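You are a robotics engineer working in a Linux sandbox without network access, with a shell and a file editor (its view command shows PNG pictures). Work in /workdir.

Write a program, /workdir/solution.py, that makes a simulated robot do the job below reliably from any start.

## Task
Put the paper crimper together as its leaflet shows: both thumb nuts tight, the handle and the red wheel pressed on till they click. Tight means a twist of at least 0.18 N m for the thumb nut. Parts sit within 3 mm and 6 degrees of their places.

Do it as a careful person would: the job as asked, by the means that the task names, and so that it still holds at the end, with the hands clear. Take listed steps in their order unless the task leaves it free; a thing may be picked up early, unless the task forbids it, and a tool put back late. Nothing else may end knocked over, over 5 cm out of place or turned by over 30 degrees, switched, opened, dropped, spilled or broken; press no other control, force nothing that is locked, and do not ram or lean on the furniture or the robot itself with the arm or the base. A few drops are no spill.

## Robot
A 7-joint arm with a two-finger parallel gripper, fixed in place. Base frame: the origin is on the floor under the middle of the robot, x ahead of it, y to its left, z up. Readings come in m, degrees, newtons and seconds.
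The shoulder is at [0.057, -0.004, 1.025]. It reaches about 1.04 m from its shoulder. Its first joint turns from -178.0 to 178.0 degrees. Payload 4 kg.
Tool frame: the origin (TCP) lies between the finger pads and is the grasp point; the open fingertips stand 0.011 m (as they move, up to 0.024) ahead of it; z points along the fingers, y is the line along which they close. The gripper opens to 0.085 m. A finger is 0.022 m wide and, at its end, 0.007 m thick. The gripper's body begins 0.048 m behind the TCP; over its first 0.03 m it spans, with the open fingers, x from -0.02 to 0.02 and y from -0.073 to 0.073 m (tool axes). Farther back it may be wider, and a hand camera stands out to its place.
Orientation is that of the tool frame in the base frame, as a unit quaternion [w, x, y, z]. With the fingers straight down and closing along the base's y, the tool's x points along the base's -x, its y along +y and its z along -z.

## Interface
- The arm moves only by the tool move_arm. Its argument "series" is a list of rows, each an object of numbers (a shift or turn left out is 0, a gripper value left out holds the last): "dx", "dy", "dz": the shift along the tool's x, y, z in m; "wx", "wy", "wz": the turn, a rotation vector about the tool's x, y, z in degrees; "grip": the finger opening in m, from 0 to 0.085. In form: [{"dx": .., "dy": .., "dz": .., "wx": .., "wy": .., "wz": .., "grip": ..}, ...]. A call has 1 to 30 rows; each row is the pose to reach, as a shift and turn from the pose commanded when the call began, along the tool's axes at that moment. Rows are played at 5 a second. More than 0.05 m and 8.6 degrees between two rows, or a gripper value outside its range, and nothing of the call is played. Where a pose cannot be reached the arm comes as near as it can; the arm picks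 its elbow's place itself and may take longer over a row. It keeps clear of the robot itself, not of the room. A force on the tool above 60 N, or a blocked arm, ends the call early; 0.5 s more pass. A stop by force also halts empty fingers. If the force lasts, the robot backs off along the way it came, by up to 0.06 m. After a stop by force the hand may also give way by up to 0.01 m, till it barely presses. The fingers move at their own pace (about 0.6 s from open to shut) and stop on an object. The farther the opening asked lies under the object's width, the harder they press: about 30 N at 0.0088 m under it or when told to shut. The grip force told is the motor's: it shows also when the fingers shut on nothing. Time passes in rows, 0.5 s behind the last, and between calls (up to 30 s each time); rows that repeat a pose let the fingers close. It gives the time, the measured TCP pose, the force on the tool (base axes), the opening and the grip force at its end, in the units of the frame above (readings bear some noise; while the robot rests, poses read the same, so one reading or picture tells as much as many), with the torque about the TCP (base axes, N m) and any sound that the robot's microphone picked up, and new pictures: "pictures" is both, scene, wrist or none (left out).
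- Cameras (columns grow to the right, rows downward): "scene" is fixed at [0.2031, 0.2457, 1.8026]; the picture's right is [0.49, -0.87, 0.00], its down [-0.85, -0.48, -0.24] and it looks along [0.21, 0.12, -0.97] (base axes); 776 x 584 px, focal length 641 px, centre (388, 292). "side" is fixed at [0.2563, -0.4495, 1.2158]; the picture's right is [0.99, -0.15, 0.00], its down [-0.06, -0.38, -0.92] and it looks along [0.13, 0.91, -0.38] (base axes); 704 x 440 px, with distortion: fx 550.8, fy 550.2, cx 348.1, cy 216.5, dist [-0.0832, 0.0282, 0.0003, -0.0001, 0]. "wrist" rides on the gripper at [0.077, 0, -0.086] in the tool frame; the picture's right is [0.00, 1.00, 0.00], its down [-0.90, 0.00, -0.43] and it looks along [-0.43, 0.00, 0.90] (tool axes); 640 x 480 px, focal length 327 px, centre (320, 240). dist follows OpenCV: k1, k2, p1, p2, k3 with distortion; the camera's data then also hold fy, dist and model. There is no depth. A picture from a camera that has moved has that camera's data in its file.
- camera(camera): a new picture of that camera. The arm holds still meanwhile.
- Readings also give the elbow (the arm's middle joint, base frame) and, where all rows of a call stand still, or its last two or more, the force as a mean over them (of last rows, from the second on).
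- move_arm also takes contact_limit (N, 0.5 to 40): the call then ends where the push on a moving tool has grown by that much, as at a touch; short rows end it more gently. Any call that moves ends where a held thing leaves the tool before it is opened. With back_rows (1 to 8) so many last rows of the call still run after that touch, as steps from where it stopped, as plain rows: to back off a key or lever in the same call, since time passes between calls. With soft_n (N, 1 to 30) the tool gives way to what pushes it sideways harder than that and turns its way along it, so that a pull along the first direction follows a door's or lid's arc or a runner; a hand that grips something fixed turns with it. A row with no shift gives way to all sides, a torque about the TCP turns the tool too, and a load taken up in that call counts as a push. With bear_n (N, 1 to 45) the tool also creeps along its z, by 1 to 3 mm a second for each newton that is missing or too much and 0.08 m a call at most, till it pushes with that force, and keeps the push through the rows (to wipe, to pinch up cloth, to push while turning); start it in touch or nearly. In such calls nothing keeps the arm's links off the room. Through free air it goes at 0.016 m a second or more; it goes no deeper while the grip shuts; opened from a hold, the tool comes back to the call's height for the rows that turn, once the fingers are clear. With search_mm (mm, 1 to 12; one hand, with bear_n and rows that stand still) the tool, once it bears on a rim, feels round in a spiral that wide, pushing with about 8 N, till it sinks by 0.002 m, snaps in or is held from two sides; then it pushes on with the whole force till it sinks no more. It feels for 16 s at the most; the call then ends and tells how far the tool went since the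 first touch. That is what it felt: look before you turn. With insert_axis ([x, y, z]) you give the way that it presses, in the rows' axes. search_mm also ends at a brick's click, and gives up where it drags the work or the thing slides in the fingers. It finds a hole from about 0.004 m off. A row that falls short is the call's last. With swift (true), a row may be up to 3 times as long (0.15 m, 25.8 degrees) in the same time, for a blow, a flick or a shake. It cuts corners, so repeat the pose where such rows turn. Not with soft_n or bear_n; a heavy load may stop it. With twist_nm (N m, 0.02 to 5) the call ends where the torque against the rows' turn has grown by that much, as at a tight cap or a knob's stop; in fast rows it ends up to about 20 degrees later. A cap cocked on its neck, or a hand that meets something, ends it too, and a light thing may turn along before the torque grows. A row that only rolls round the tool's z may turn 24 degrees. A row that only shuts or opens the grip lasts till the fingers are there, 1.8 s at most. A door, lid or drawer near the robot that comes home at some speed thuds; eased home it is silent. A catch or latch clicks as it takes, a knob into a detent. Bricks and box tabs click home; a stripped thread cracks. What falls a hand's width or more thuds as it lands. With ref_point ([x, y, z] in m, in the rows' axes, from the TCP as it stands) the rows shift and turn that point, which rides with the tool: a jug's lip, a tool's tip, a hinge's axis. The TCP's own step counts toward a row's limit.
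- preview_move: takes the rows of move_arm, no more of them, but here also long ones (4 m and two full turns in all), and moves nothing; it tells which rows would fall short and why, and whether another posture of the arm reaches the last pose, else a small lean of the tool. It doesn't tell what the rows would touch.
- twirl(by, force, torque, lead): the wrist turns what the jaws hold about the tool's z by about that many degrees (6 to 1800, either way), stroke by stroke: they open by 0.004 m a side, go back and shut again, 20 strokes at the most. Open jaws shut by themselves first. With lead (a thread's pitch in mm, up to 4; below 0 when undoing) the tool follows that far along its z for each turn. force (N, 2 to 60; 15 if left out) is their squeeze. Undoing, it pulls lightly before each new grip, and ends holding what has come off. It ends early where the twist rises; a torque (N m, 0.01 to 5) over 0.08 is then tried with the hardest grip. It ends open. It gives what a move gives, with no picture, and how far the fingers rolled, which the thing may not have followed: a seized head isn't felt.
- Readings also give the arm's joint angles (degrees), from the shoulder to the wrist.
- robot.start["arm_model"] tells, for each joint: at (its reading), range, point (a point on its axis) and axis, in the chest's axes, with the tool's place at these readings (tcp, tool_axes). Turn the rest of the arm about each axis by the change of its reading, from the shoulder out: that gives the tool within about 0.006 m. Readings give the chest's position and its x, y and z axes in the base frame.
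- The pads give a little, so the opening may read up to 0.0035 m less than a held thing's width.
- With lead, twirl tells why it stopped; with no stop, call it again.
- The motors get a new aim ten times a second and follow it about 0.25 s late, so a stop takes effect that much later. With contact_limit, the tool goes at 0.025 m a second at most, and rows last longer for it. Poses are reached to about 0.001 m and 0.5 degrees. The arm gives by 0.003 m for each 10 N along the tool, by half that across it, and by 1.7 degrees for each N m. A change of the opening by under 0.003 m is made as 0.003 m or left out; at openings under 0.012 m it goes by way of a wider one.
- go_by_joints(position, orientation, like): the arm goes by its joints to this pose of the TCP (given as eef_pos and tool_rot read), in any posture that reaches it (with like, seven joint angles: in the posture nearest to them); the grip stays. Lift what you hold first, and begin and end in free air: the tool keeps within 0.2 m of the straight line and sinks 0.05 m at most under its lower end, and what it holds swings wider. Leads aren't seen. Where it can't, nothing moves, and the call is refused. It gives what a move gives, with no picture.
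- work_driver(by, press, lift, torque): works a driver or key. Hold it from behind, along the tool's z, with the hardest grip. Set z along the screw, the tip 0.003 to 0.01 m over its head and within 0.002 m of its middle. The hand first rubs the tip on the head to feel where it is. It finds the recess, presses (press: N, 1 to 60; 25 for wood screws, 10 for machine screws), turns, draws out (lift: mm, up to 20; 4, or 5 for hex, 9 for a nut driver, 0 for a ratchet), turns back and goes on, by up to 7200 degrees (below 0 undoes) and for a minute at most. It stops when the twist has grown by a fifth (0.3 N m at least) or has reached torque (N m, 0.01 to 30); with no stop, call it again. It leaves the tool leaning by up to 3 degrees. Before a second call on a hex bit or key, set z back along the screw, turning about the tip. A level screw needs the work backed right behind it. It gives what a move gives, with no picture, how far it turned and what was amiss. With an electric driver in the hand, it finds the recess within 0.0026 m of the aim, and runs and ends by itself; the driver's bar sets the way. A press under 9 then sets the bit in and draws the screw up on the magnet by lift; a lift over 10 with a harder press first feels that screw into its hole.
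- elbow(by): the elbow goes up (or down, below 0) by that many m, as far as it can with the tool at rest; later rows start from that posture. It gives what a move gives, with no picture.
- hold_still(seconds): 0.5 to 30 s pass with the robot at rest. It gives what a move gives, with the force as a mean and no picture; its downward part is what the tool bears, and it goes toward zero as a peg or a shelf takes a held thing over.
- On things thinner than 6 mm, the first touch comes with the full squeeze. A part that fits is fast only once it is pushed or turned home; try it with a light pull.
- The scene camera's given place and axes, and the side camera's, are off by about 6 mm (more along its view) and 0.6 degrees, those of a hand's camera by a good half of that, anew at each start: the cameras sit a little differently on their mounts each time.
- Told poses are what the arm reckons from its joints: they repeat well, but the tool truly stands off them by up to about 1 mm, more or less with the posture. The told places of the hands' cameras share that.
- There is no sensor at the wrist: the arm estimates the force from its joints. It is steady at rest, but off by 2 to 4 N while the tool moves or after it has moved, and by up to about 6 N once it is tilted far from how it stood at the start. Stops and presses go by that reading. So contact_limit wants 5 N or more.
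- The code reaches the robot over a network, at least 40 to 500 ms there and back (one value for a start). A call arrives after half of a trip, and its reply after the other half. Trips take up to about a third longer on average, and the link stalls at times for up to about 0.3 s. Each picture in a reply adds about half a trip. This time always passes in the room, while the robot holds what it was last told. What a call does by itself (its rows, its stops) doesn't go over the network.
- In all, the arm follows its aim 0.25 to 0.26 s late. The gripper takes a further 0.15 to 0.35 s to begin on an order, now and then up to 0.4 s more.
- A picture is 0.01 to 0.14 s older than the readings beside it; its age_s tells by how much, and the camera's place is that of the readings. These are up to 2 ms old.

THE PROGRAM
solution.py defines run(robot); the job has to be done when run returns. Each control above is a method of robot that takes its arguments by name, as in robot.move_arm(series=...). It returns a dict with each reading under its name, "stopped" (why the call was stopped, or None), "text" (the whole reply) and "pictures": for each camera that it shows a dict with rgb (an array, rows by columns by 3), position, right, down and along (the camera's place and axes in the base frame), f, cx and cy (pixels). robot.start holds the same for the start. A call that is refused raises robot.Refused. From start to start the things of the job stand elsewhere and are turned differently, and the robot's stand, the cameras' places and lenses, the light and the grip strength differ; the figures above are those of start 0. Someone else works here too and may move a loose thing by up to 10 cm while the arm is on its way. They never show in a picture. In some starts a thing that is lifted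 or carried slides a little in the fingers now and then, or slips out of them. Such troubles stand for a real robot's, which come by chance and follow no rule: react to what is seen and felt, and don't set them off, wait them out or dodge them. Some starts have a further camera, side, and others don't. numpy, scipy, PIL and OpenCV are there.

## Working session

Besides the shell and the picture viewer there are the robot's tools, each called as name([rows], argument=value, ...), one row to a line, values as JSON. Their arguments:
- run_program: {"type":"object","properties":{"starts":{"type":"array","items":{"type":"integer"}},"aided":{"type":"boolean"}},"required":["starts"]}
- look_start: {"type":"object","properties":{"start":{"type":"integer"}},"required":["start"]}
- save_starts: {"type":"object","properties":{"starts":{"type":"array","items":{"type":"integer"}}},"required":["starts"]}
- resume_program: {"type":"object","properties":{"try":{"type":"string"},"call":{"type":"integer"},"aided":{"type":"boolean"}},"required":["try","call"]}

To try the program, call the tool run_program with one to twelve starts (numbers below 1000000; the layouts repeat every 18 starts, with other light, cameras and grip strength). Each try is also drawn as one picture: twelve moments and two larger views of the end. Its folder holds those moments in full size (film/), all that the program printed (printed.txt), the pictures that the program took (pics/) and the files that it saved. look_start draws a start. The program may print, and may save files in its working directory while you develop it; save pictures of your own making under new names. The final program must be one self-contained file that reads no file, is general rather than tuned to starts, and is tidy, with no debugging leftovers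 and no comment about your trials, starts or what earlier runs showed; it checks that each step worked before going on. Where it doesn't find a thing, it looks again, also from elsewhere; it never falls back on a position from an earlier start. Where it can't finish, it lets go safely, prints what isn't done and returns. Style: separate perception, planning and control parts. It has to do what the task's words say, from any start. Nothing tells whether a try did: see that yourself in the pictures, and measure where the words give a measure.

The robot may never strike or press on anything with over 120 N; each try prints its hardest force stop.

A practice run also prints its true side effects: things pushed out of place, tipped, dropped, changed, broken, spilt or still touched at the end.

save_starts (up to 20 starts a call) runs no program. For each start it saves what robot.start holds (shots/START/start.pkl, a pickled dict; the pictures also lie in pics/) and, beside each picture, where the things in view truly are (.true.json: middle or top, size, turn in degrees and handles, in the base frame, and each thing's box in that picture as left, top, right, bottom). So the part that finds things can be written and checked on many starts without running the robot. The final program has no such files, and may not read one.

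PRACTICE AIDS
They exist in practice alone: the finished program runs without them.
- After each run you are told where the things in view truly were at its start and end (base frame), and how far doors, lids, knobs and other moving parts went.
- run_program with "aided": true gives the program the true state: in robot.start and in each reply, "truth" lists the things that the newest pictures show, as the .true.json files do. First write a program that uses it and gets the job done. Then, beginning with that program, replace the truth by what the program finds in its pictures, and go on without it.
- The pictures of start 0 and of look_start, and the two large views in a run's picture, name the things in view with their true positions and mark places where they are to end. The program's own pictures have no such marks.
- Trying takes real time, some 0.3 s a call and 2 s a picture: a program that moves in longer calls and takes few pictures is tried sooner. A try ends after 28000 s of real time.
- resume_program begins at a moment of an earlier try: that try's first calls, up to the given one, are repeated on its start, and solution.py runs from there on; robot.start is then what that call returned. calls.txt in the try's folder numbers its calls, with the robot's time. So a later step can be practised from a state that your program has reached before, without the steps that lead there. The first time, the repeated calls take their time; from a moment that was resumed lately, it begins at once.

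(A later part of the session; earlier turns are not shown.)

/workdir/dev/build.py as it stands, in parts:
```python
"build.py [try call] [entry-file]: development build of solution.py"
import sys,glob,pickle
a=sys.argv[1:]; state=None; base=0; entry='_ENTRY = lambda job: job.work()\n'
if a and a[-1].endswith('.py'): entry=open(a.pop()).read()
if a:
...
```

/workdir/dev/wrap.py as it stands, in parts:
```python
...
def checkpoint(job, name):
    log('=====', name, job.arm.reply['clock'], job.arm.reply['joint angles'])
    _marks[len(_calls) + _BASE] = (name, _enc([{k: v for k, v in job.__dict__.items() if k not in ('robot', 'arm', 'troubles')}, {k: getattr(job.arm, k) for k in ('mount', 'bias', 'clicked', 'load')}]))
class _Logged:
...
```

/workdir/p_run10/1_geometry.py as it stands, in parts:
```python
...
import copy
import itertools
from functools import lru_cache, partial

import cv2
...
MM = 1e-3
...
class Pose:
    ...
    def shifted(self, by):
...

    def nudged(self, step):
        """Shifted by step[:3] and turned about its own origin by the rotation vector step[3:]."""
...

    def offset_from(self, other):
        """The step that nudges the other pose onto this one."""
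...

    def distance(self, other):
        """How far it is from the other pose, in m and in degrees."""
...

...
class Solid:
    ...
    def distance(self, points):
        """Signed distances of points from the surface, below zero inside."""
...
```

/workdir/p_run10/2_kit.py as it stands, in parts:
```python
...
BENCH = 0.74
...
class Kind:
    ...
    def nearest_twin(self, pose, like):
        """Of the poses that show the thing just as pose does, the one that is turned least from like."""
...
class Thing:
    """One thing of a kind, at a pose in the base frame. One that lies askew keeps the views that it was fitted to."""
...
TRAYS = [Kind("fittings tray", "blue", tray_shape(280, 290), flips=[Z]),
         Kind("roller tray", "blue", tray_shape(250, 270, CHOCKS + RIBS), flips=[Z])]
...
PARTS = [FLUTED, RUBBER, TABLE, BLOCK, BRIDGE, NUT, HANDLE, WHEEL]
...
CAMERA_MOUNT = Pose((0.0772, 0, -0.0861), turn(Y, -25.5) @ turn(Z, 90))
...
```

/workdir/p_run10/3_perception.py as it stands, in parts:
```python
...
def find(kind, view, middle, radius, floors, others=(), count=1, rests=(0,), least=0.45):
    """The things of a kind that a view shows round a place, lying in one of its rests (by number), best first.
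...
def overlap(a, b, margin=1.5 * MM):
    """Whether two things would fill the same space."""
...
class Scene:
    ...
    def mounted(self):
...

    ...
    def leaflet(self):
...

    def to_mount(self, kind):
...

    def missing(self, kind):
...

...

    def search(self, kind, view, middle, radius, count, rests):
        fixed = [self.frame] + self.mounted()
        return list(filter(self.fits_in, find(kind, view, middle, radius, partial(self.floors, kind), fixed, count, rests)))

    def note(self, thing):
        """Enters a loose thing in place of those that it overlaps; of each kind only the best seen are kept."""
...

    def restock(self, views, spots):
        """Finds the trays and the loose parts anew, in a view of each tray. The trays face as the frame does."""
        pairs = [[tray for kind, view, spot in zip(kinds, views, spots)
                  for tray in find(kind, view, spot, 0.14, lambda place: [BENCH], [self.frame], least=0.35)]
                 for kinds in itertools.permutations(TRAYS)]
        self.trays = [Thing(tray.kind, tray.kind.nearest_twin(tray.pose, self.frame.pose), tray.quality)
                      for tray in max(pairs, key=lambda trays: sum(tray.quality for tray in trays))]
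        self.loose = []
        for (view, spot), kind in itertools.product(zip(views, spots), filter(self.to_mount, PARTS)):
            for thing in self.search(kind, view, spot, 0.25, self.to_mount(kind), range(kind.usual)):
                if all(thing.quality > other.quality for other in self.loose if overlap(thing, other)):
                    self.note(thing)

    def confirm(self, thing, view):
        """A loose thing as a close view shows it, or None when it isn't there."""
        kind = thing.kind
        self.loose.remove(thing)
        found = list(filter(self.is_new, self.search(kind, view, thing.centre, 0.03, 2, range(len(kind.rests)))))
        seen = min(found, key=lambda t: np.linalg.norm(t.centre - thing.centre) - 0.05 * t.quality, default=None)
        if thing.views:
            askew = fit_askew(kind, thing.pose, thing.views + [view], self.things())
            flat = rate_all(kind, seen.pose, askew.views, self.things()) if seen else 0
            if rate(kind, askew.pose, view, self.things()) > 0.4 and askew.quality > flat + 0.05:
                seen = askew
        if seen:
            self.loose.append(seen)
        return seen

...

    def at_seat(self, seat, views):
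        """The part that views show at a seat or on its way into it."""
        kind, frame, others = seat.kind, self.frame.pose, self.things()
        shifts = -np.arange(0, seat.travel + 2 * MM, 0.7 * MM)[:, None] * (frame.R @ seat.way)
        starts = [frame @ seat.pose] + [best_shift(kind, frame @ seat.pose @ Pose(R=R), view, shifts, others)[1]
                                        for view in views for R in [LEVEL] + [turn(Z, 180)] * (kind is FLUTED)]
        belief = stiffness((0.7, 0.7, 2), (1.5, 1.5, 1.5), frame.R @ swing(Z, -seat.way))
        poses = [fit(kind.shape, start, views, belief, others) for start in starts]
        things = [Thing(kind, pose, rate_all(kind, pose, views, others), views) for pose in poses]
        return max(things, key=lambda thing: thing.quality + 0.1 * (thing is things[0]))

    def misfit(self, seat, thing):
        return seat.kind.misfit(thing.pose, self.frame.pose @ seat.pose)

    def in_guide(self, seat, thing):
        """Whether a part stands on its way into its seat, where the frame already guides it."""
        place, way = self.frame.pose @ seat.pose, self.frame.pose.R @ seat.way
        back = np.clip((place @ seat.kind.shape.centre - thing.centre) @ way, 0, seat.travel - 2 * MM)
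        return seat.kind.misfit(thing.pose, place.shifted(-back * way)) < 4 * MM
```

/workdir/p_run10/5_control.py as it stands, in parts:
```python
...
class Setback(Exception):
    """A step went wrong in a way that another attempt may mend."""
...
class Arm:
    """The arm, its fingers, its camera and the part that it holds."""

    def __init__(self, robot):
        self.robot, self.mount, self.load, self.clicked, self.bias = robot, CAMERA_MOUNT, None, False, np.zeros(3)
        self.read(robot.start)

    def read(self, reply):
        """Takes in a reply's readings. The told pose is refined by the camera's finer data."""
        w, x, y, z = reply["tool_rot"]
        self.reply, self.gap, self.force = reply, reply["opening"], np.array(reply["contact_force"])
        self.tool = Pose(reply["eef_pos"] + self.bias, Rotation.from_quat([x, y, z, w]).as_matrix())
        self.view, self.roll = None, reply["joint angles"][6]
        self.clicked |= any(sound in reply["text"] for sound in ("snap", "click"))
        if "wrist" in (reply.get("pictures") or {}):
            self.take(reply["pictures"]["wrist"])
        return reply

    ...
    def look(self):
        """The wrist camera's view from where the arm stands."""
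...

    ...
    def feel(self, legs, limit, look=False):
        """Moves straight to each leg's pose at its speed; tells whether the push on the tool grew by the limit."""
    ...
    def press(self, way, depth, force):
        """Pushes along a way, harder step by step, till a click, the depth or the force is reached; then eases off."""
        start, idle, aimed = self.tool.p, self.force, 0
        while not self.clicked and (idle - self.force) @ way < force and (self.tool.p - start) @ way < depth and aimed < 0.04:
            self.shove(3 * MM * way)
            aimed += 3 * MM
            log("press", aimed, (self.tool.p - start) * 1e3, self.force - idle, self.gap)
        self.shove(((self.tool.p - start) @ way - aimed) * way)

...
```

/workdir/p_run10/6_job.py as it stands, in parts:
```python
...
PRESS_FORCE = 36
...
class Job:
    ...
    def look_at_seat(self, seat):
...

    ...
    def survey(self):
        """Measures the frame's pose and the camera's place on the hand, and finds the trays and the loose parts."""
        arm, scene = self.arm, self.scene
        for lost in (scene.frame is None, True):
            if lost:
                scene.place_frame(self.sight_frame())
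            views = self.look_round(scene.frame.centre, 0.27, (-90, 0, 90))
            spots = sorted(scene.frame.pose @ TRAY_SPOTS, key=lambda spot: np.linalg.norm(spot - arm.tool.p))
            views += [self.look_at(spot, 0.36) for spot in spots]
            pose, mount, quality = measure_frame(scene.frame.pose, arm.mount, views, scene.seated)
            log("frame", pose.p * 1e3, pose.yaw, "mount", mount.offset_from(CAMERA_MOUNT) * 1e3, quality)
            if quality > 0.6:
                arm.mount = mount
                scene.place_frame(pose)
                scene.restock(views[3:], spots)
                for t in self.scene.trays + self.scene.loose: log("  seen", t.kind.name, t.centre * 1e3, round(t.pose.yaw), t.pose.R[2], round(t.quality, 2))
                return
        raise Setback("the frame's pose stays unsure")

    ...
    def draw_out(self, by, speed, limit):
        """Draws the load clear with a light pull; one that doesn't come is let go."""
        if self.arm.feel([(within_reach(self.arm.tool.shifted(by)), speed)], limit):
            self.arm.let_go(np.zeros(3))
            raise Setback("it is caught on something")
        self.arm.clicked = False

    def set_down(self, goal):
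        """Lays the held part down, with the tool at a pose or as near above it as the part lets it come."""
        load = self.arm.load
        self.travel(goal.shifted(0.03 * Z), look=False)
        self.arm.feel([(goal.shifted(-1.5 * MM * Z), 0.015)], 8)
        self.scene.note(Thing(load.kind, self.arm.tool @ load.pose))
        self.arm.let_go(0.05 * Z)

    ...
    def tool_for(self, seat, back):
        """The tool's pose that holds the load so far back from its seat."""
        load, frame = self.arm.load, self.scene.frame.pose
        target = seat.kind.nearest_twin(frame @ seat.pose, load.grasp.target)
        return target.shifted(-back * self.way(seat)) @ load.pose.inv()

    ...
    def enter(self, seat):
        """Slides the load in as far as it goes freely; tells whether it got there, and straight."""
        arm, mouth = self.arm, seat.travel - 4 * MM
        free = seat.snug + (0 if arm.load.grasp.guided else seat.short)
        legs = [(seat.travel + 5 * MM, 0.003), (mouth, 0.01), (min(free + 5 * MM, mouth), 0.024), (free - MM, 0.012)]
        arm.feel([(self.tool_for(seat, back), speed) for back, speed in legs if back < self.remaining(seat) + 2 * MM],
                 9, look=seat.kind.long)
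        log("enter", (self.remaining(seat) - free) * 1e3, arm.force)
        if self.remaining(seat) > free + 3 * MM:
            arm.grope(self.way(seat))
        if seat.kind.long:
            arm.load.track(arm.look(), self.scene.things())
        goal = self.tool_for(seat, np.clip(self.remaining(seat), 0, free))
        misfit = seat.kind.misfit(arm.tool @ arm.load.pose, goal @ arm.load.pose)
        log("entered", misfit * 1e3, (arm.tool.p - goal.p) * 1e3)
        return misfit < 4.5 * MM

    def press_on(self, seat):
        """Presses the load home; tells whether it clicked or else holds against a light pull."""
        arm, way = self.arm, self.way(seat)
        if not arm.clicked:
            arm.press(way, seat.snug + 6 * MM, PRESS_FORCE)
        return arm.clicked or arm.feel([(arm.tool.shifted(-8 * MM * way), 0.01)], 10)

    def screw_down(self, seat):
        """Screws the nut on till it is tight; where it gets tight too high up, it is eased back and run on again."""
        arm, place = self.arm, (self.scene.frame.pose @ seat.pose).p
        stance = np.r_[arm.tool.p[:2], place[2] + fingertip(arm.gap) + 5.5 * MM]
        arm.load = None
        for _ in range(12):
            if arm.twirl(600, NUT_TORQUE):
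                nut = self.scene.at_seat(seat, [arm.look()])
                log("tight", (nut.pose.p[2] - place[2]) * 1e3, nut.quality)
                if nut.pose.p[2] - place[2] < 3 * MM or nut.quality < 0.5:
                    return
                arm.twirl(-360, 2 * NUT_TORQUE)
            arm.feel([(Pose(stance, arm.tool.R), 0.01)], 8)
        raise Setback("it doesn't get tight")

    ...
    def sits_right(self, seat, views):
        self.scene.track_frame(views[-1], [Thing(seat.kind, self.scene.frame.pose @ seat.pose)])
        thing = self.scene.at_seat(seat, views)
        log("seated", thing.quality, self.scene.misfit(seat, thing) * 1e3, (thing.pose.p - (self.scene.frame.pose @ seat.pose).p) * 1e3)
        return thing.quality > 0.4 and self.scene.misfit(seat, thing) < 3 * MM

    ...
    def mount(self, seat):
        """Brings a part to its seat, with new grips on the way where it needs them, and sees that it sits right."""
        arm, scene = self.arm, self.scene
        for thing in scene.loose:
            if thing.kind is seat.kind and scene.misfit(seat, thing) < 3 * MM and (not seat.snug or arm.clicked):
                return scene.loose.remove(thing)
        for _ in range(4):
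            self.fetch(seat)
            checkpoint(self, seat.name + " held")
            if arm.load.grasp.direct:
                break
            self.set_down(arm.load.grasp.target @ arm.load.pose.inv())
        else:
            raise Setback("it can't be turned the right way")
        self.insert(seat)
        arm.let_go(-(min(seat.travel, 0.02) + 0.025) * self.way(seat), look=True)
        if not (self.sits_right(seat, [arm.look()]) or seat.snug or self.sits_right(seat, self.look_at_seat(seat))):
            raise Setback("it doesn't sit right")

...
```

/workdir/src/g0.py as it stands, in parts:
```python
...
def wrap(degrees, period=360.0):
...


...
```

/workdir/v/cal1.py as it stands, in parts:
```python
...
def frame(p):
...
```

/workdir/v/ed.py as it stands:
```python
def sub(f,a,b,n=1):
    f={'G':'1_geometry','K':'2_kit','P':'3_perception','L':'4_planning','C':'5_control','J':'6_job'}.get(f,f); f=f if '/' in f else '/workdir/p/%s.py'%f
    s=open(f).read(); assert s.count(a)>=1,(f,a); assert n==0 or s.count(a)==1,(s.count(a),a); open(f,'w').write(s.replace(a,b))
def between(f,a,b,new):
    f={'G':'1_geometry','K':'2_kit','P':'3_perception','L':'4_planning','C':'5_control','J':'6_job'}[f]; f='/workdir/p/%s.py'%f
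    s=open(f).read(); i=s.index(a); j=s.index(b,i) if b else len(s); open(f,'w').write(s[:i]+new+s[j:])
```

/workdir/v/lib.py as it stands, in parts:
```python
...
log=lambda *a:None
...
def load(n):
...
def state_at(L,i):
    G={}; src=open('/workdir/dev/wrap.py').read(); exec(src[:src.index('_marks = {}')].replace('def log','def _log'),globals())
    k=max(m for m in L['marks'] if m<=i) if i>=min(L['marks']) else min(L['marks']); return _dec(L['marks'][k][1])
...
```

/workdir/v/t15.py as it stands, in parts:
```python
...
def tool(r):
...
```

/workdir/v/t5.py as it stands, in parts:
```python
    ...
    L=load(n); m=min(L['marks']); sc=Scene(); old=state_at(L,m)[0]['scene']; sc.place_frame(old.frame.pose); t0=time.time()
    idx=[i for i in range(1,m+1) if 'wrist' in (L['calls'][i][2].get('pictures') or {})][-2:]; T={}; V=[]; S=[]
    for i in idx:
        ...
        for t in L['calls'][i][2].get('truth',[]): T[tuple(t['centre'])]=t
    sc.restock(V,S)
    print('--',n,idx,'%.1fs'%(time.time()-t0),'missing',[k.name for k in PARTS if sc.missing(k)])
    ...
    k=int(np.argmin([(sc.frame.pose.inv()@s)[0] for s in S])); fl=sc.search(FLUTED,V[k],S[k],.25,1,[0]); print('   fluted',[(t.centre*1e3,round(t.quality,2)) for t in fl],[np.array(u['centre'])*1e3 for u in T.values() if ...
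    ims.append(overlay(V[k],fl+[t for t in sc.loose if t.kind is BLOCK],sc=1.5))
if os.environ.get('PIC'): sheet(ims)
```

```bash
cd /workdir && cat > v/e1.py <<'E'
exec(open('/workdir/v/ed.py').read())
# --- control: clicks and pops
sub('C','self.robot, self.mount, self.load, self.clicked, self.bias = robot, CAMERA_MOUNT, None, False, np.zeros(3)',
        'self.robot, self.mount, self.load, self.fastened, self.bias = robot, CAMERA_MOUNT, None, False, np.zeros(3)')
sub('C','''    """The arm, its fingers, its camera and the part that it holds."""''','''    """The arm, its fingers, its camera, the part that it holds, and whether that part has been fastened."""''')
sub('C','''        self.clicked |= any(sound in reply["text"] for sound in ("snap", "click"))
''','''        for sound in re.findall(r"snap|click|pop", str(reply.get("heard"))):
            self.fastened = sound != "pop"
''')
sub('C','not self.clicked','not self.fastened')
sub('G','import itertools\n','import itertools\nimport re\n')
sub('/workdir/dev/wrap.py',"'clicked'","'fastened'")
# --- perception
sub('P','''    def search(self, kind, view, middle, radius, count, rests):
        fixed = [self.frame] + self.mounted()''','''    def search(self, kind, view, middle, radius, count, rests):
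        fixed = [self.frame, self.leaflet()] + self.mounted()''')
between('P','    def restock(self','    def confirm(','''    def restock(self, sights):
        """Finds the trays and the loose parts anew, in views of spots: first one of each tray, then others for what
        is still missing. The trays face as the frame does. Of two things in one place, a long one is the likelier."""
        pairs = [[tray for kind, (view, spot) in zip(kinds, sights)
                  for tray in find(kind, view, spot, 0.14, lambda place: [BENCH], [self.frame], least=0.35)]
                 for kinds in itertools.permutations(TRAYS)]
        self.trays = [Thing(tray.kind, tray.kind.nearest_twin(tray.pose, self.frame.pose), tray.quality)
                      for tray in max(pairs, key=lambda trays: sum(tray.quality for tray in trays))]
        self.loose = []
        for index, (view, spot) in enumerate(sights):
            for kind in filter(self.to_mount if index < len(TRAYS) else self.missing, PARTS):
                for thing in self.search(kind, view, spot, 0.25, self.to_mount(kind), range(kind.usual)):
                    if all(thing.quality + 0.25 * kind.long > other.quality + 0.25 * other.kind.long
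                           for other in self.loose if overlap(thing, other)):
                        self.note(thing)

''')
sub('P','''    def at_seat(self, seat, views):''','''    def aim(self):
        """The frame's pose to aim by: its latest fit, evened out with the survey's unless it has clearly moved."""
        step = self.frame.pose.offset_from(self.anchor)
        return self.anchor.nudged(0.4 * step) if np.linalg.norm(step[:3]) < 2 * MM else self.frame.pose

    def at_seat(self, seat, views):''')
between('P','    def misfit(self, seat, thing)','    def in_guide','''    def is_home(self, seat, thing):
        home = Thing(seat.kind, self.frame.pose @ seat.pose)
        return (thing.kind is seat.kind and np.linalg.norm(thing.centre - home.centre) < 2.7 * MM
                and seat.kind.nearest_twin(thing.pose, home.pose).distance(home.pose)[1] < 5)

''')
# --- job
sub('J','scene.restock(views[3:], spots)','scene.restock([*zip(views[3:], spots), *((view, pose.p) for view in views[:3])])')
sub('J','self.arm.clicked = False\n\n    def set_down','self.arm.fastened = False\n\n    def set_down')
sub('J','''        load, frame = self.arm.load, self.scene.frame.pose
        target = seat.kind.nearest_twin(frame @ seat.pose, load.grasp.target)''','''        load = self.arm.load
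        target = seat.kind.nearest_twin(self.scene.aim() @ seat.pose, load.grasp.target)''')
sub('J','return misfit < 4.5 * MM','return misfit < (4.5 if seat.kind.long else 3) * MM')
sub('J','''        if not arm.clicked:
            arm.press(way, seat.snug + 6 * MM, PRESS_FORCE)
        return arm.clicked or arm.feel([(arm.tool.shifted(-8 * MM * way), 0.01)], 10)''','''        if not arm.fastened:
            arm.press(way, seat.snug + 6 * MM, PRESS_FORCE)
        arm.fastened = arm.fastened or arm.feel([(arm.tool.shifted(-8 * MM * way), 0.01)], 10)
        return arm.fastened''')
sub('J','''                if nut.pose.p[2] - place[2] < 3 * MM or nut.quality < 0.5:
                    return
''','''                arm.fastened = nut.pose.p[2] - place[2] < 3 * MM or nut.quality < 0.5
                if arm.fastened:
                    return
''')
sub('J','''log("seated", thing.quality, self.scene.misfit(seat, thing) * 1e3, (thing.pose.p''','''log("seated", thing.quality, self.scene.is_home(seat, thing), (thing.pose.p''')
sub('J','return thing.quality > 0.4 and self.scene.misfit(seat, thing) < 3 * MM','return thing.quality > 0.4 and self.scene.is_home(seat, thing)')
sub('J','if thing.kind is seat.kind and scene.misfit(seat, thing) < 3 * MM and (not seat.snug or arm.clicked):','if scene.is_home(seat, thing) and (arm.fastened or not seat.snug):')
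sub('J','''        if not (self.sits_right(seat, [arm.look()]) or seat.snug or self.sits_right(seat, self.look_at_seat(seat))):
''','''        if seat.snug and not arm.fastened:
            raise Setback("it has come loose again")
        if not (self.sits_right(seat, [arm.look()]) or self.sits_right(seat, self.look_at_seat(seat))):
''')
sub('J','self.arm.clicked = False\n        for attempt','self.arm.fastened = False\n        for attempt')
E
python3 v/e1.py; grep -n clicked p/*.py; python3 - <<'E'
exec(open('/workdir/v/lib.py').read())
L=pickle.load(open('/workdir/runs/010_start11/log.pkl','rb'))
print([c[2].get('heard') for c in L['calls'] if isinstance(c[2],dict) and 'heard' in c[2]])
E
sed -i 's/\]\[-2:\]; T={}/][-5:]; T={}/; s/    sc.restock(V,S)/    sc.restock(list(zip(V[3:],S[3:]))+[(v,sc.frame.pose.p) for v in V[:3]])/; s/k=int(np.argmin.*/k=0/; s/    ims.append(overlay(V\[k\],fl+/    ims.append(overlay(V[k],/' v/t5.py
export OMP_NUM_THREADS=1; (python3 v/t5.py 10_1 10_12 10_7 10_15 10_3 10_6 > v/o1.txt &  python3 v/t5.py 10_8 10_11 10_13 10_14 10_16 10_17 > v/o2.txt; wait); cat v/o1.txt v/o2.txt
```

```text
p/6_job.py:237:        """Presses the load home; tells whether it clicked or else holds against a light pull."""
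['snap', 'pop', 'snap']
-- 10_1 [2, 3, 4, 5, 6] 13.4s missing []
   fluted roller [161.32 658.49 761.72] 0.59 [ 0.68 -0.49  0.28]
-- 10_12 [3, 4, 5, 6, 7] 11.9s missing []
-- 10_7 [2, 3, 4, 5, 6] 11.8s missing []
-- 10_15 [3, 4, 5, 6, 7] 12.2s missing []
-- 10_3 [3, 4, 5, 6, 7] 11.7s missing []
-- 10_6 [2, 3, 4, 5, 6] 12.1s missing []
-- 10_8 [2, 3, 4, 5, 6] 13.2s missing []
-- 10_11 [3, 4, 5, 6, 7] 11.8s missing []
   fluted roller [283.76 676.6  761.66] 0.65 [-0.76  0.4   0.34]
-- 10_13 [2, 3, 4, 5, 6] 11.8s missing []
   fluted roller [175.2  645.82 761.73] 0.58 [-0.2  -1.82  0.27]
-- 10_14 [2, 3, 4, 5, 6] 11.6s missing []
-- 10_16 [2, 3, 4, 5, 6] 11.5s missing []
-- 10_17 [3, 4, 5, 6, 7] 11.6s missing []
   roller tray [169.46 521.47 751.07] 0.66 [-0.46 -3.47 -0.07]
   bearing block [640.52 -10.33 754.  ] 0.78 [-3.52  1.33  0.  ]
```

```bash
cd /workdir && python3 dev/build.py && python3 -c "import ast;ast.parse(open('solution.py').read())" && cp -r p p_run11
```

```text
(no output)
```

run_program(starts=[216,200,202,203,207,208,199,201,209,210,211,214], aided=true)

```text
start 216: the program ran to its end; ended at 788 s after 157 calls; force stops 0; side effects: none; picture: runs/011_start216/film.png
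truly, at the start (base frame, m): fluted roller middle [0.203, 0.676, 0.762], turned -156.0 degrees; rubber roller middle [0.249, 0.729, 0.762], turned -150.0 degrees; bridge plate middle [0.188, 0.588, 0.76], turned -46.0 degrees; feed table middle [0.618, 0.383, 0.753], turned -47.0 degrees; bearing block middle [0.489, 0.264, 0.754], turned -146.0 degrees; bearing block middle [0.399, 0.325, 0.75], turned 156.0 degrees; feed table middle [0.569, 0.311, 0.753], turned -45.0 degrees; bearing block middle [0.554, 0.249, 0.754], turned 141.0 degrees; bearing block middle [0.479, 0.214, 0.754], turned 128.0 degrees; thumb nut middle [0.537, 0.17, 0.752], turned -45.0 degrees; thumb nut middle [0.565, 0.105, 0.752], turned -174.0 degrees; carrying handle middle [0.615, 0.191, 0.762], turned -45.0 degrees; turning wheel middle [0.675, 0.241, 0.757], turned -25.0 degrees; fittings tray middle [0.594, 0.255, 0.746], turned -45.0 degrees
truly, at the end (base frame, m): fluted roller middle [0.417, 0.488, 0.782], turned 45.0 degrees; rubber roller middle [0.41, 0.495, 0.818], turned -135.0 degrees; bridge plate middle [0.41, 0.495, 0.856], turned -45.0 degrees; feed table middle [0.377, 0.462, 0.803], turned -45.0 degrees; bearing block middle [0.358, 0.547, 0.8], turned -45.0 degrees; bearing block middle [0.463, 0.443, 0.836], turned -45.0 degrees; feed table middle [0.444, 0.528, 0.803], turned -45.0 degrees; bearing block middle [0.358, 0.547, 0.836], turned 135.0 degrees; bearing block middle [0.463, 0.443, 0.8], turned 135.0 degrees; thumb nut middle [0.345, 0.535, 0.863], turned -23.0 degrees; thumb nut middle [0.475, 0.455, 0.863], turned 160.0 degrees; carrying handle middle [0.41, 0.495, 0.873], turned -45.0 degrees; turning wheel middle [0.479, 0.426, 0.782], turned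 -135.0 degrees; crimper frame middle [0.41, 0.495, 0.804], turned -45.0 degrees; crimper leaflet middle [0.544, 0.707, 0.873], turned -50.0 degrees; roller tray middle [0.184, 0.659, 0.751], turned -49.0 degrees
The crimper is put together.

start 200: the program ran to its end; ended at 942 s after 175 calls; force stops 0; side effects: none; picture: runs/011_start200/film.png
truly, at the start (base frame, m): fluted roller middle [0.251, 0.647, 0.762], turned -122.0 degrees; rubber roller middle [0.293, 0.704, 0.762], turned -113.0 degrees; bridge plate middle [0.166, 0.556, 0.76], turned 102.0 degrees; feed table middle [0.659, 0.331, 0.753], turned -45.0 degrees; bearing block middle [0.529, 0.273, 0.754], turned -18.0 degrees; bearing block middle [0.458, 0.223, 0.754], turned -55.0 degrees; feed table middle [0.604, 0.276, 0.753], turned -45.0 degrees; bearing block middle [0.6, 0.192, 0.754], turned 146.0 degrees; bearing block middle [0.586, 0.087, 0.754], turned 171.0 degrees; thumb nut middle [0.573, 0.134, 0.752], turned -45.0 degrees; thumb nut middle [0.644, 0.103, 0.752], turned -165.0 degrees; carrying handle middle [0.651, 0.156, 0.762], turned -45.0 degrees; turning wheel middle [0.703, 0.212, 0.757], turned -39.0 degrees; fittings tray middle [0.629, 0.219, 0.746], turned -45.0 degrees
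truly, at the end (base frame, m): fluted roller middle [0.452, 0.453, 0.782], turned -135.0 degrees; rubber roller middle [0.445, 0.46, 0.818], turned -135.0 degrees; bridge plate middle [0.446, 0.46, 0.856], turned 135.0 degrees; feed table middle [0.413, 0.427, 0.803], turned -45.0 degrees; bearing block middle [0.393, 0.512, 0.8], turned -46.0 degrees; bearing block middle [0.497, 0.407, 0.8], turned -45.0 degrees; feed table middle [0.479, 0.493, 0.803], turned -45.0 degrees; bearing block middle [0.498, 0.408, 0.836], turned 135.0 degrees; bearing block middle [0.394, 0.512, 0.836], turned 135.0 degrees; thumb nut middle [0.38, 0.499, 0.863], turned -37.0 degrees; thumb nut middle [0.511, 0.42, 0.863], turned 174.0 degrees; carrying handle middle [0.446, 0.46, 0.873], turned -45.0 degrees; turning wheel middle [0.514, 0.39, 0.782], turned 45.0 degrees; crimper frame middle [0.446, 0.46, 0.804], turned -45.0 degrees; crimper leaflet middle [0.594, 0.651, 0.873], turned -47.0 degrees; roller tray middle [0.233, 0.629, 0.751], turned -45.0 degrees
lower left bearing block: it isn't between the fingers
The crimper is put together.

start 202: the program ran to its end; ended at 843 s after 162 calls; force stops 0; side effects: none; picture: runs/011_start202/film.png
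truly, at the start (base frame, m): fluted roller middle [0.216, 0.682, 0.762], turned -141.0 degrees; rubber roller middle [0.258, 0.739, 0.762], turned -131.0 degrees; bridge plate middle [0.149, 0.576, 0.76], turned -78.0 degrees; feed table middle [0.628, 0.362, 0.753], turned -45.0 degrees; bearing block middle [0.514, 0.284, 0.754], turned 122.0 degrees; bearing block middle [0.452, 0.344, 0.75], turned -43.0 degrees; feed table middle [0.574, 0.307, 0.753], turned -45.0 degrees; bearing block middle [0.56, 0.244, 0.754], turned -4.0 degrees; bearing block middle [0.511, 0.204, 0.754], turned -137.0 degrees; thumb nut middle [0.543, 0.165, 0.752], turned -45.0 degrees; thumb nut middle [0.652, 0.154, 0.752], turned -162.0 degrees; carrying handle middle [0.604, 0.215, 0.751], turned 56.0 degrees; turning wheel middle [0.695, 0.24, 0.757], turned -45.0 degrees; crimper frame middle [0.41, 0.495, 0.804], turned -45.0 degrees; fittings tray middle [0.599, 0.25, 0.746], turned -45.0 degrees
truly, at the end (base frame, m): fluted roller middle [0.418, 0.487, 0.782], turned 45.0 degrees; rubber roller middle [0.41, 0.495, 0.818], turned -135.0 degrees; bridge plate middle [0.41, 0.495, 0.856], turned -45.0 degrees; feed table middle [0.377, 0.461, 0.803], turned -45.0 degrees; bearing block middle [0.358, 0.547, 0.8], turned 135.0 degrees; bearing block middle [0.462, 0.442, 0.836], turned -45.0 degrees; feed table middle [0.443, 0.529, 0.803], turned -45.0 degrees; bearing block middle [0.462, 0.442, 0.8], turned -45.0 degrees; bearing block middle [0.358, 0.547, 0.836], turned -45.0 degrees; thumb nut middle [0.345, 0.535, 0.863], turned -38.0 degrees; thumb nut middle [0.475, 0.455, 0.863], turned -136.0 degrees; carrying handle middle [0.41, 0.495, 0.873], turned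 135.0 degrees; turning wheel middle [0.48, 0.425, 0.782], turned -135.0 degrees; crimper frame middle [0.41, 0.495, 0.804], turned -45.0 degrees; crimper leaflet middle [0.579, 0.665, 0.873], turned -42.0 degrees; roller tray middle [0.198, 0.665, 0.751], turned -45.0 degrees
The crimper is put together.

start 203: the program ran to its end; ended at 863 s after 163 calls; force stops 0; side effects: none; picture: runs/011_start203/film.png
truly, at the start (base frame, m): fluted roller middle [0.482, 0.353, 0.762], turned -165.0 degrees; rubber roller middle [0.553, 0.358, 0.762], turned -159.0 degrees; bridge plate middle [0.399, 0.376, 0.76], turned -77.0 degrees; feed table middle [0.548, -0.133, 0.753], turned -88.0 degrees; bearing block middle [0.34, -0.011, 0.75], turned -69.0 degrees; bearing block middle [0.412, -0.129, 0.754], turned -115.0 degrees; feed table middle [0.47, -0.135, 0.753], turned -88.0 degrees; bearing block middle [0.414, -0.188, 0.754], turned -77.0 degrees; bearing block middle [0.327, -0.173, 0.754], turned 89.0 degrees; thumb nut middle [0.35, -0.217, 0.752], turned -88.0 degrees; thumb nut middle [0.34, -0.272, 0.752], turned -170.0 degrees; carrying handle middle [0.421, -0.255, 0.762], turned -88.0 degrees; turning wheel middle [0.475, -0.266, 0.757], turned -54.0 degrees; crimper frame middle [0.49, 0.11, 0.804], turned -90.0 degrees; crimper leaflet middle [0.737, 0.107, 0.873], turned -92.0 degrees; fittings tray middle [0.449, -0.194, 0.746], turned -88.0 degrees
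truly, at the end (base frame, m): fluted roller middle [0.49, 0.1, 0.782], turned -180.0 degrees; rubber roller middle [0.49, 0.11, 0.818], turned -180.0 degrees; bridge plate middle [0.49, 0.109, 0.856], turned -90.0 degrees; feed table middle [0.443, 0.111, 0.803], turned 90.0 degrees; bearing block middle [0.49, 0.036, 0.836], turned -90.0 degrees; bearing block middle [0.49, 0.185, 0.8], turned -90.0 degrees; feed table middle [0.537, 0.11, 0.803], turned -90.0 degrees; bearing block middle [0.49, 0.036, 0.8], turned -90.0 degrees; bearing block middle [0.49, 0.184, 0.836], turned 91.0 degrees; thumb nut middle [0.508, 0.036, 0.863], turned -80.0 degrees; thumb nut middle [0.472, 0.184, 0.863], turned -144.0 degrees; carrying handle middle [0.49, 0.109, 0.873], turned -90.0 degrees; turning wheel middle [0.49, 0.011, 0.782], turned 0.0 degrees; crimper frame middle [0.49, 0.11, 0.804], turned -90.0 degrees; crimper leaflet middle [0.737, 0.107, 0.873], turned -92.0 degrees; roller tray middle [0.457, 0.355, 0.751], turned -94.0 degrees
back feed table: it isn't between the fingers
The crimper is put together.

start 207: the program ran to its end; ended at 855 s after 166 calls; force stops 0; side effects: none; picture: runs/011_start207/film.png
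truly, at the start (base frame, m): fluted roller middle [0.261, 0.682, 0.762], turned -107.0 degrees; rubber roller middle [0.286, 0.748, 0.762], turned -100.0 degrees; bridge plate middle [0.215, 0.598, 0.76], turned -29.0 degrees; feed table middle [0.694, 0.366, 0.753], turned -45.0 degrees; bearing block middle [0.476, 0.312, 0.75], turned -22.0 degrees; bearing block middle [0.518, 0.25, 0.754], turned -45.0 degrees; feed table middle [0.639, 0.311, 0.753], turned -45.0 degrees; bearing block middle [0.629, 0.241, 0.754], turned 63.0 degrees; bearing block middle [0.557, 0.211, 0.754], turned -45.0 degrees; thumb nut middle [0.608, 0.17, 0.752], turned -45.0 degrees; thumb nut middle [0.665, 0.097, 0.752], turned 124.0 degrees; carrying handle middle [0.683, 0.165, 0.751], turned -17.0 degrees; turning wheel middle [0.728, 0.214, 0.757], turned -39.0 degrees; crimper frame middle [0.481, 0.495, 0.804], turned -45.0 degrees; fittings tray middle [0.665, 0.255, 0.746], turned -45.0 degrees
truly, at the end (base frame, m): fluted roller middle [0.488, 0.488, 0.782], turned 45.0 degrees; rubber roller middle [0.48, 0.496, 0.818], turned -135.0 degrees; bridge plate middle [0.482, 0.495, 0.856], turned -45.0 degrees; feed table middle [0.448, 0.462, 0.803], turned -45.0 degrees; bearing block middle [0.533, 0.443, 0.836], turned 135.0 degrees; bearing block middle [0.428, 0.548, 0.8], turned -45.0 degrees; feed table middle [0.514, 0.529, 0.803], turned -45.0 degrees; bearing block middle [0.428, 0.547, 0.836], turned 135.0 degrees; bearing block middle [0.533, 0.443, 0.8], turned -44.0 degrees; thumb nut middle [0.416, 0.535, 0.863], turned -39.0 degrees; thumb nut middle [0.546, 0.455, 0.863], turned 175.0 degrees; carrying handle middle [0.482, 0.495, 0.873], turned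 135.0 degrees; turning wheel middle [0.55, 0.425, 0.782], turned -135.0 degrees; crimper frame middle [0.481, 0.495, 0.804], turned -45.0 degrees; crimper leaflet middle [0.589, 0.746, 0.873], turned -50.0 degrees; roller tray middle [0.249, 0.66, 0.751], turned -29.0 degrees
The crimper is put together.

start 208: the program ran to its end; ended at 789 s after 162 calls; force stops 0; side effects: none; picture: runs/011_start208/film.png
truly, at the start (base frame, m): fluted roller middle [0.179, 0.631, 0.762], turned -172.0 degrees; rubber roller middle [0.229, 0.682, 0.762], turned -167.0 degrees; bridge plate middle [0.15, 0.515, 0.76], turned -27.0 degrees; feed table middle [0.589, 0.332, 0.753], turned -50.0 degrees; bearing block middle [0.448, 0.267, 0.754], turned -50.0 degrees; bearing block middle [0.332, 0.28, 0.75], turned 99.0 degrees; feed table middle [0.53, 0.282, 0.753], turned -50.0 degrees; bearing block middle [0.495, 0.238, 0.754], turned -28.0 degrees; bearing block middle [0.46, 0.202, 0.754], turned 5.0 degrees; thumb nut middle [0.487, 0.144, 0.752], turned -50.0 degrees; thumb nut middle [0.558, 0.071, 0.752], turned -14.0 degrees; carrying handle middle [0.545, 0.174, 0.751], turned -137.0 degrees; turning wheel middle [0.645, 0.205, 0.757], turned -50.0 degrees; crimper frame middle [0.375, 0.46, 0.804], turned -45.0 degrees; roller tray middle [0.16, 0.616, 0.751], turned -53.0 degrees; crimper leaflet middle [0.538, 0.632, 0.873], turned -48.0 degrees
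truly, at the end (base frame, m): fluted roller middle [0.381, 0.453, 0.782], turned -135.0 degrees; rubber roller middle [0.375, 0.46, 0.818], turned -135.0 degrees; bridge plate middle [0.375, 0.46, 0.856], turned -45.0 degrees; feed table middle [0.342, 0.426, 0.803], turned -45.0 degrees; bearing block middle [0.322, 0.512, 0.8], turned -45.0 degrees; bearing block middle [0.427, 0.407, 0.8], turned 135.0 degrees; feed table middle [0.408, 0.492, 0.803], turned -45.0 degrees; bearing block middle [0.323, 0.512, 0.836], turned -45.0 degrees; bearing block middle [0.427, 0.408, 0.836], turned -45.0 degrees; thumb nut middle [0.31, 0.499, 0.863], turned -38.0 degrees; thumb nut middle [0.44, 0.42, 0.863], turned 54.0 degrees; carrying handle middle [0.375, 0.46, 0.873], turned -45.0 degrees; turning wheel middle [0.444, 0.391, 0.782], turned 45.0 degrees; crimper frame middle [0.375, 0.46, 0.804], turned -45.0 degrees; crimper leaflet middle [0.538, 0.632, 0.873], turned -48.0 degrees; roller tray middle [0.159, 0.616, 0.751], turned -53.0 degrees
The crimper is put together.

start 199: the program ran to its end; ended at 876 s after 169 calls; force stops 0; side effects: none; picture: runs/011_start199/film.png
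truly, at the start (base frame, m): fluted roller middle [0.162, 0.658, 0.762], turned -114.0 degrees; rubber roller middle [0.195, 0.72, 0.762], turned -107.0 degrees; bridge plate middle [0.106, 0.581, 0.76], turned -36.0 degrees; feed table middle [0.588, 0.331, 0.753], turned -45.0 degrees; bearing block middle [0.356, 0.326, 0.75], turned 143.0 degrees; bearing block middle [0.391, 0.277, 0.75], turned 57.0 degrees; feed table middle [0.533, 0.276, 0.753], turned -45.0 degrees; bearing block middle [0.517, 0.211, 0.754], turned 180.0 degrees; bearing block middle [0.451, 0.175, 0.754], turned -45.0 degrees; thumb nut middle [0.496, 0.164, 0.752], turned -155.0 degrees; thumb nut middle [0.524, 0.086, 0.752], turned -126.0 degrees; carrying handle middle [0.588, 0.136, 0.751], turned 21.0 degrees; turning wheel middle [0.636, 0.221, 0.757], turned 116.0 degrees; crimper frame middle [0.375, 0.46, 0.804], turned -45.0 degrees; roller tray middle [0.147, 0.637, 0.751], turned -36.0 degrees
truly, at the end (base frame, m): fluted roller middle [0.381, 0.453, 0.782], turned -135.0 degrees; rubber roller middle [0.374, 0.46, 0.818], turned -135.0 degrees; bridge plate middle [0.375, 0.46, 0.856], turned -45.0 degrees; feed table middle [0.342, 0.426, 0.803], turned -45.0 degrees; bearing block middle [0.427, 0.407, 0.836], turned 136.0 degrees; bearing block middle [0.322, 0.512, 0.8], turned 135.0 degrees; feed table middle [0.408, 0.493, 0.803], turned -45.0 degrees; bearing block middle [0.427, 0.407, 0.8], turned 135.0 degrees; bearing block middle [0.322, 0.512, 0.836], turned -45.0 degrees; thumb nut middle [0.31, 0.499, 0.863], turned -149.0 degrees; thumb nut middle [0.44, 0.42, 0.863], turned -148.0 degrees; carrying handle middle [0.375, 0.46, 0.873], turned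 -45.0 degrees; turning wheel middle [0.444, 0.391, 0.782], turned -135.0 degrees; crimper frame middle [0.375, 0.46, 0.804], turned -45.0 degrees; crimper leaflet middle [0.536, 0.651, 0.873], turned -40.0 degrees; roller tray middle [0.147, 0.637, 0.751], turned -36.0 degrees
The crimper is put together.

start 201: the program ran to its end; ended at 1009 s after 207 calls; force stops 0; side effects: none; picture: runs/011_start201/film.png
truly, at the start (base frame, m): fluted roller middle [0.46, 0.255, 0.762], turned -166.0 degrees; rubber roller middle [0.53, 0.267, 0.762], turned -159.0 degrees; bridge plate middle [0.365, 0.252, 0.76], turned -88.0 degrees; feed table middle [0.55, -0.232, 0.753], turned -90.0 degrees; bearing block middle [0.4, -0.19, 0.754], turned -90.0 degrees; bearing block middle [0.358, -0.19, 0.754], turned -94.0 degrees; feed table middle [0.472, -0.232, 0.753], turned -90.0 degrees; bearing block middle [0.421, -0.288, 0.754], turned 78.0 degrees; bearing block middle [0.343, -0.245, 0.754], turned -90.0 degrees; thumb nut middle [0.35, -0.31, 0.752], turned -90.0 degrees; thumb nut middle [0.295, -0.14, 0.748], turned -127.0 degrees; carrying handle middle [0.373, -0.363, 0.751], turned 28.0 degrees; turning wheel middle [0.51, -0.365, 0.757], turned -90.0 degrees; fittings tray middle [0.45, -0.29, 0.746], turned -90.0 degrees; crimper frame middle [0.49, 0.01, 0.804], turned -90.0 degrees; crimper leaflet middle [0.713, 0.001, 0.873], turned -89.0 degrees
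truly, at the end (base frame, m): fluted roller middle [0.49, 0.0, 0.782], turned 180.0 degrees; rubber roller middle [0.49, 0.01, 0.818], turned 0.0 degrees; bridge plate middle [0.489, 0.01, 0.856], turned -90.0 degrees; feed table middle [0.443, 0.01, 0.803], turned 90.0 degrees; bearing block middle [0.491, 0.084, 0.8], turned -90.0 degrees; bearing block middle [0.49, -0.064, 0.836], turned -90.0 degrees; feed table middle [0.537, 0.009, 0.803], turned -90.0 degrees; bearing block middle [0.49, -0.064, 0.8], turned 90.0 degrees; bearing block middle [0.49, 0.084, 0.836], turned -90.0 degrees; thumb nut middle [0.472, 0.084, 0.863], turned -63.0 degrees; thumb nut middle [0.508, -0.064, 0.863], turned -140.0 degrees; carrying handle middle [0.489, 0.01, 0.873], turned 90.0 degrees; turning wheel middle [0.49, -0.089, 0.782], turned 0.0 degrees; crimper frame middle [0.49, 0.01, 0.804], turned -90.0 degrees; crimper leaflet middle [0.713, 0.001, 0.873], turned -89.0 degrees; roller tray middle [0.436, 0.254, 0.751], turned -88.0 degrees
lower right bearing block: it isn't between the fingers
red wheel: it doesn't go in
The crimper is put together.

start 209: the program ran to its end; ended at 852 s after 174 calls; force stops 0; side effects: none; picture: runs/011_start209/film.png
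truly, at the start (base frame, m): fluted roller middle [0.283, 0.677, 0.762], turned -135.0 degrees; rubber roller middle [0.336, 0.723, 0.762], turned -128.0 degrees; bridge plate middle [0.203, 0.625, 0.76], turned -57.0 degrees; feed table middle [0.689, 0.365, 0.753], turned -48.0 degrees; bearing block middle [0.52, 0.28, 0.754], turned 67.0 degrees; bearing block middle [0.473, 0.334, 0.75], turned 110.0 degrees; feed table middle [0.631, 0.313, 0.753], turned -48.0 degrees; bearing block middle [0.587, 0.255, 0.754], turned -48.0 degrees; bearing block middle [0.529, 0.213, 0.754], turned -82.0 degrees; thumb nut middle [0.584, 0.145, 0.752], turned 53.0 degrees; thumb nut middle [0.659, 0.094, 0.752], turned -53.0 degrees; carrying handle middle [0.668, 0.202, 0.751], turned 55.0 degrees; turning wheel middle [0.749, 0.24, 0.757], turned -48.0 degrees; fittings tray middle [0.654, 0.255, 0.746], turned -48.0 degrees
truly, at the end (base frame, m): fluted roller middle [0.488, 0.487, 0.782], turned 45.0 degrees; rubber roller middle [0.481, 0.495, 0.818], turned -135.0 degrees; bridge plate middle [0.481, 0.494, 0.856], turned -45.0 degrees; feed table middle [0.447, 0.462, 0.803], turned -45.0 degrees; bearing block middle [0.533, 0.442, 0.836], turned 135.0 degrees; bearing block middle [0.533, 0.442, 0.8], turned 135.0 degrees; feed table middle [0.514, 0.528, 0.803], turned -45.0 degrees; bearing block middle [0.428, 0.547, 0.8], turned -45.0 degrees; bearing block middle [0.428, 0.547, 0.836], turned -45.0 degrees; thumb nut middle [0.416, 0.535, 0.863], turned 45.0 degrees; thumb nut middle [0.546, 0.455, 0.863], turned -51.0 degrees; carrying handle middle [0.481, 0.494, 0.873], turned 135.0 degrees; turning wheel middle [0.55, 0.425, 0.782], turned -135.0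 degrees; crimper frame middle [0.481, 0.495, 0.804], turned -45.0 degrees; crimper leaflet middle [0.614, 0.72, 0.873], turned -43.0 degrees; roller tray middle [0.262, 0.663, 0.751], turned -57.0 degrees
The crimper is put together.

start 210: the program ran to its end; ended at 954 s after 207 calls; force stops 0; side effects: none; picture: runs/011_start210/film.png
truly, at the start (base frame, m): fluted roller middle [0.311, 0.648, 0.762], turned -166.0 degrees; rubber roller middle [0.355, 0.703, 0.762], turned -159.0 degrees; bridge plate middle [0.275, 0.525, 0.76], turned -61.0 degrees; feed table middle [0.731, 0.333, 0.753], turned -44.0 degrees; bearing block middle [0.476, 0.302, 0.75], turned 172.0 degrees; bearing block middle [0.558, 0.212, 0.754], turned -44.0 degrees; feed table middle [0.677, 0.276, 0.753], turned -44.0 degrees; bearing block middle [0.637, 0.215, 0.754], turned -44.0 degrees; bearing block middle [0.598, 0.174, 0.754], turned -44.0 degrees; thumb nut middle [0.656, 0.119, 0.752], turned -114.0 degrees; thumb nut middle [0.732, 0.071, 0.752], turned -33.0 degrees; carrying handle middle [0.767, 0.175, 0.751], turned -43.0 degrees; turning wheel middle [0.719, 0.148, 0.757], turned 19.0 degrees; fittings tray middle [0.704, 0.22, 0.746], turned -44.0 degrees
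truly, at the end (base frame, m): fluted roller middle [0.513, 0.468, 0.782], turned 45.0 degrees; rubber roller middle [0.506, 0.476, 0.818], turned -135.0 degrees; bridge plate middle [0.506, 0.476, 0.856], turned -45.0 degrees; feed table middle [0.473, 0.443, 0.803], turned -45.0 degrees; bearing block middle [0.454, 0.528, 0.8], turned 135.0 degrees; bearing block middle [0.454, 0.528, 0.836], turned -45.0 degrees; feed table middle [0.539, 0.508, 0.803], turned -45.0 degrees; bearing block middle [0.558, 0.424, 0.836], turned -45.0 degrees; bearing block middle [0.558, 0.423, 0.8], turned -45.0 degrees; thumb nut middle [0.441, 0.516, 0.863], turned -115.0 degrees; thumb nut middle [0.73, 0.072, 0.748], turned -31.0 degrees; carrying handle middle [0.703, 0.321, 0.751], turned -46.0 degrees; turning wheel middle [0.574, 0.374, 0.757], turned 28.0 degrees; crimper frame middle [0.506, 0.476, 0.804], turned -45.0 degrees; crimper leaflet middle [0.692, 0.661, 0.873], turned -46.0 degrees; fittings tray middle [0.69, 0.316, 0.746], turned -46.0 degrees
right thumb nut: the arm stopped short (stopped in row 10: the arm was blocked (hand on something outside); the commanded pose is now the measured one)
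right thumb nut: the frame's pose stays unsure
right thumb nut: the frame's pose stays unsure
right thumb nut: the frame's pose stays unsure
right thumb nut: the frame's pose stays unsure
right thumb nut: the frame's pose stays unsure
right thumb nut: the frame's pose stays unsure
right thumb nut: the frame's pose stays unsure
Not mounted: right thumb nut, carrying handle, red wheel

start 211: the program ran to its end; ended at 986 s after 201 calls; force stops 0; side effects: none; picture: runs/011_start211/film.png
truly, at the start (base frame, m): fluted roller middle [0.175, 0.644, 0.762], turned -125.0 degrees; rubber roller middle [0.22, 0.699, 0.762], turned -119.0 degrees; bridge plate middle [0.105, 0.58, 0.76], turned -48.0 degrees; feed table middle [0.573, 0.322, 0.753], turned 132.0 degrees; bearing block middle [0.406, 0.293, 0.75], turned 177.0 degrees; bearing block middle [0.358, 0.268, 0.75], turned -76.0 degrees; feed table middle [0.524, 0.25, 0.753], turned -41.0 degrees; bearing block middle [0.507, 0.165, 0.754], turned -54.0 degrees; bearing block middle [0.45, 0.144, 0.754], turned -41.0 degrees; thumb nut middle [0.532, 0.088, 0.752], turned 15.0 degrees; thumb nut middle [0.565, 0.031, 0.752], turned 159.0 degrees; carrying handle middle [0.58, 0.134, 0.762], turned -41.0 degrees; turning wheel middle [0.617, 0.187, 0.757], turned 60.0 degrees; roller tray middle [0.156, 0.628, 0.751], turned -48.0 degrees; crimper frame middle [0.375, 0.46, 0.804], turned -45.0 degrees
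truly, at the end (base frame, m): fluted roller middle [0.382, 0.453, 0.782], turned -135.0 degrees; rubber roller middle [0.375, 0.459, 0.818], turned 45.0 degrees; bridge plate middle [0.376, 0.46, 0.856], turned -45.0 degrees; feed table middle [0.341, 0.426, 0.803], turned 135.0 degrees; bearing block middle [0.427, 0.407, 0.836], turned -45.0 degrees; bearing block middle [0.322, 0.512, 0.8], turned -45.0 degrees; feed table middle [0.408, 0.493, 0.803], turned -45.0 degrees; bearing block middle [0.427, 0.407, 0.8], turned -45.0 degrees; bearing block middle [0.322, 0.512, 0.836], turned -45.0 degrees; thumb nut middle [0.31, 0.499, 0.863], turned 14.0 degrees; thumb nut middle [0.44, 0.42, 0.863], turned -169.0 degrees; carrying handle middle [0.376, 0.46, 0.873], turned -45.0 degrees; turning wheel middle [0.444, 0.39, 0.782], turned -135.0 degrees; crimper frame middle [0.375, 0.46, 0.804], turned -45.0 degrees; crimper leaflet middle [0.5, 0.68, 0.873], turned -50.0 degrees; roller tray middle [0.168, 0.636, 0.751], turned -46.0 degrees
bridge plate: the bridge plate left the fingers
bridge plate: it can't be gripped
bridge plate: it can't be gripped
The crimper is put together.

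start 214: the program ran to its end; ended at 819 s after 161 calls; force stops 0; side effects: none; picture: runs/011_start214/film.png
truly, at the start (base frame, m): fluted roller middle [0.081, 0.639, 0.762], turned -130.0 degrees; rubber roller middle [0.131, 0.689, 0.762], turned -124.0 degrees; bridge plate middle [0.006, 0.581, 0.76], turned -53.0 degrees; feed table middle [0.52, 0.317, 0.753], turned -41.0 degrees; bearing block middle [0.252, 0.342, 0.75], turned -143.0 degrees; bearing block middle [0.275, 0.304, 0.75], turned 117.0 degrees; feed table middle [0.468, 0.258, 0.753], turned -41.0 degrees; bearing block middle [0.48, 0.134, 0.754], turned -125.0 degrees; bearing block middle [0.411, 0.152, 0.754], turned 65.0 degrees; thumb nut middle [0.442, 0.087, 0.752], turned 117.0 degrees; thumb nut middle [0.524, 0.053, 0.752], turned -174.0 degrees; carrying handle middle [0.522, 0.141, 0.762], turned -41.0 degrees; turning wheel middle [0.573, 0.199, 0.757], turned -68.0 degrees; crimper frame middle [0.304, 0.46, 0.804], turned -45.0 degrees; crimper leaflet middle [0.46, 0.62, 0.873], turned -46.0 degrees; roller tray middle [0.061, 0.624, 0.751], turned -53.0 degrees
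truly, at the end (base frame, m): fluted roller middle [0.312, 0.452, 0.782], turned -135.0 degrees; rubber roller middle [0.304, 0.46, 0.818], turned -135.0 degrees; bridge plate middle [0.305, 0.46, 0.856], turned -45.0 degrees; feed table middle [0.271, 0.426, 0.803], turned 136.0 degrees; bearing block middle [0.356, 0.407, 0.8], turned 135.0 degrees; bearing block middle [0.252, 0.512, 0.836], turned 135.0 degrees; feed table middle [0.337, 0.492, 0.803], turned -45.0 degrees; bearing block middle [0.356, 0.408, 0.836], turned 135.0 degrees; bearing block middle [0.251, 0.512, 0.8], turned 135.0 degrees; thumb nut middle [0.369, 0.42, 0.863], turned 102.0 degrees; thumb nut middle [0.239, 0.499, 0.863], turned -91.0 degrees; carrying handle middle [0.305, 0.46, 0.873], turned -45.0 degrees; turning wheel middle [0.374, 0.389, 0.782], turned 45.0 degrees; crimper frame middle [0.304, 0.46, 0.804], turned -45.0 degrees; crimper leaflet middle [0.46, 0.62, 0.873], turned -46.0 degrees; roller tray middle [0.062, 0.624, 0.751], turned -53.0 degrees
The crimper is put together.
```

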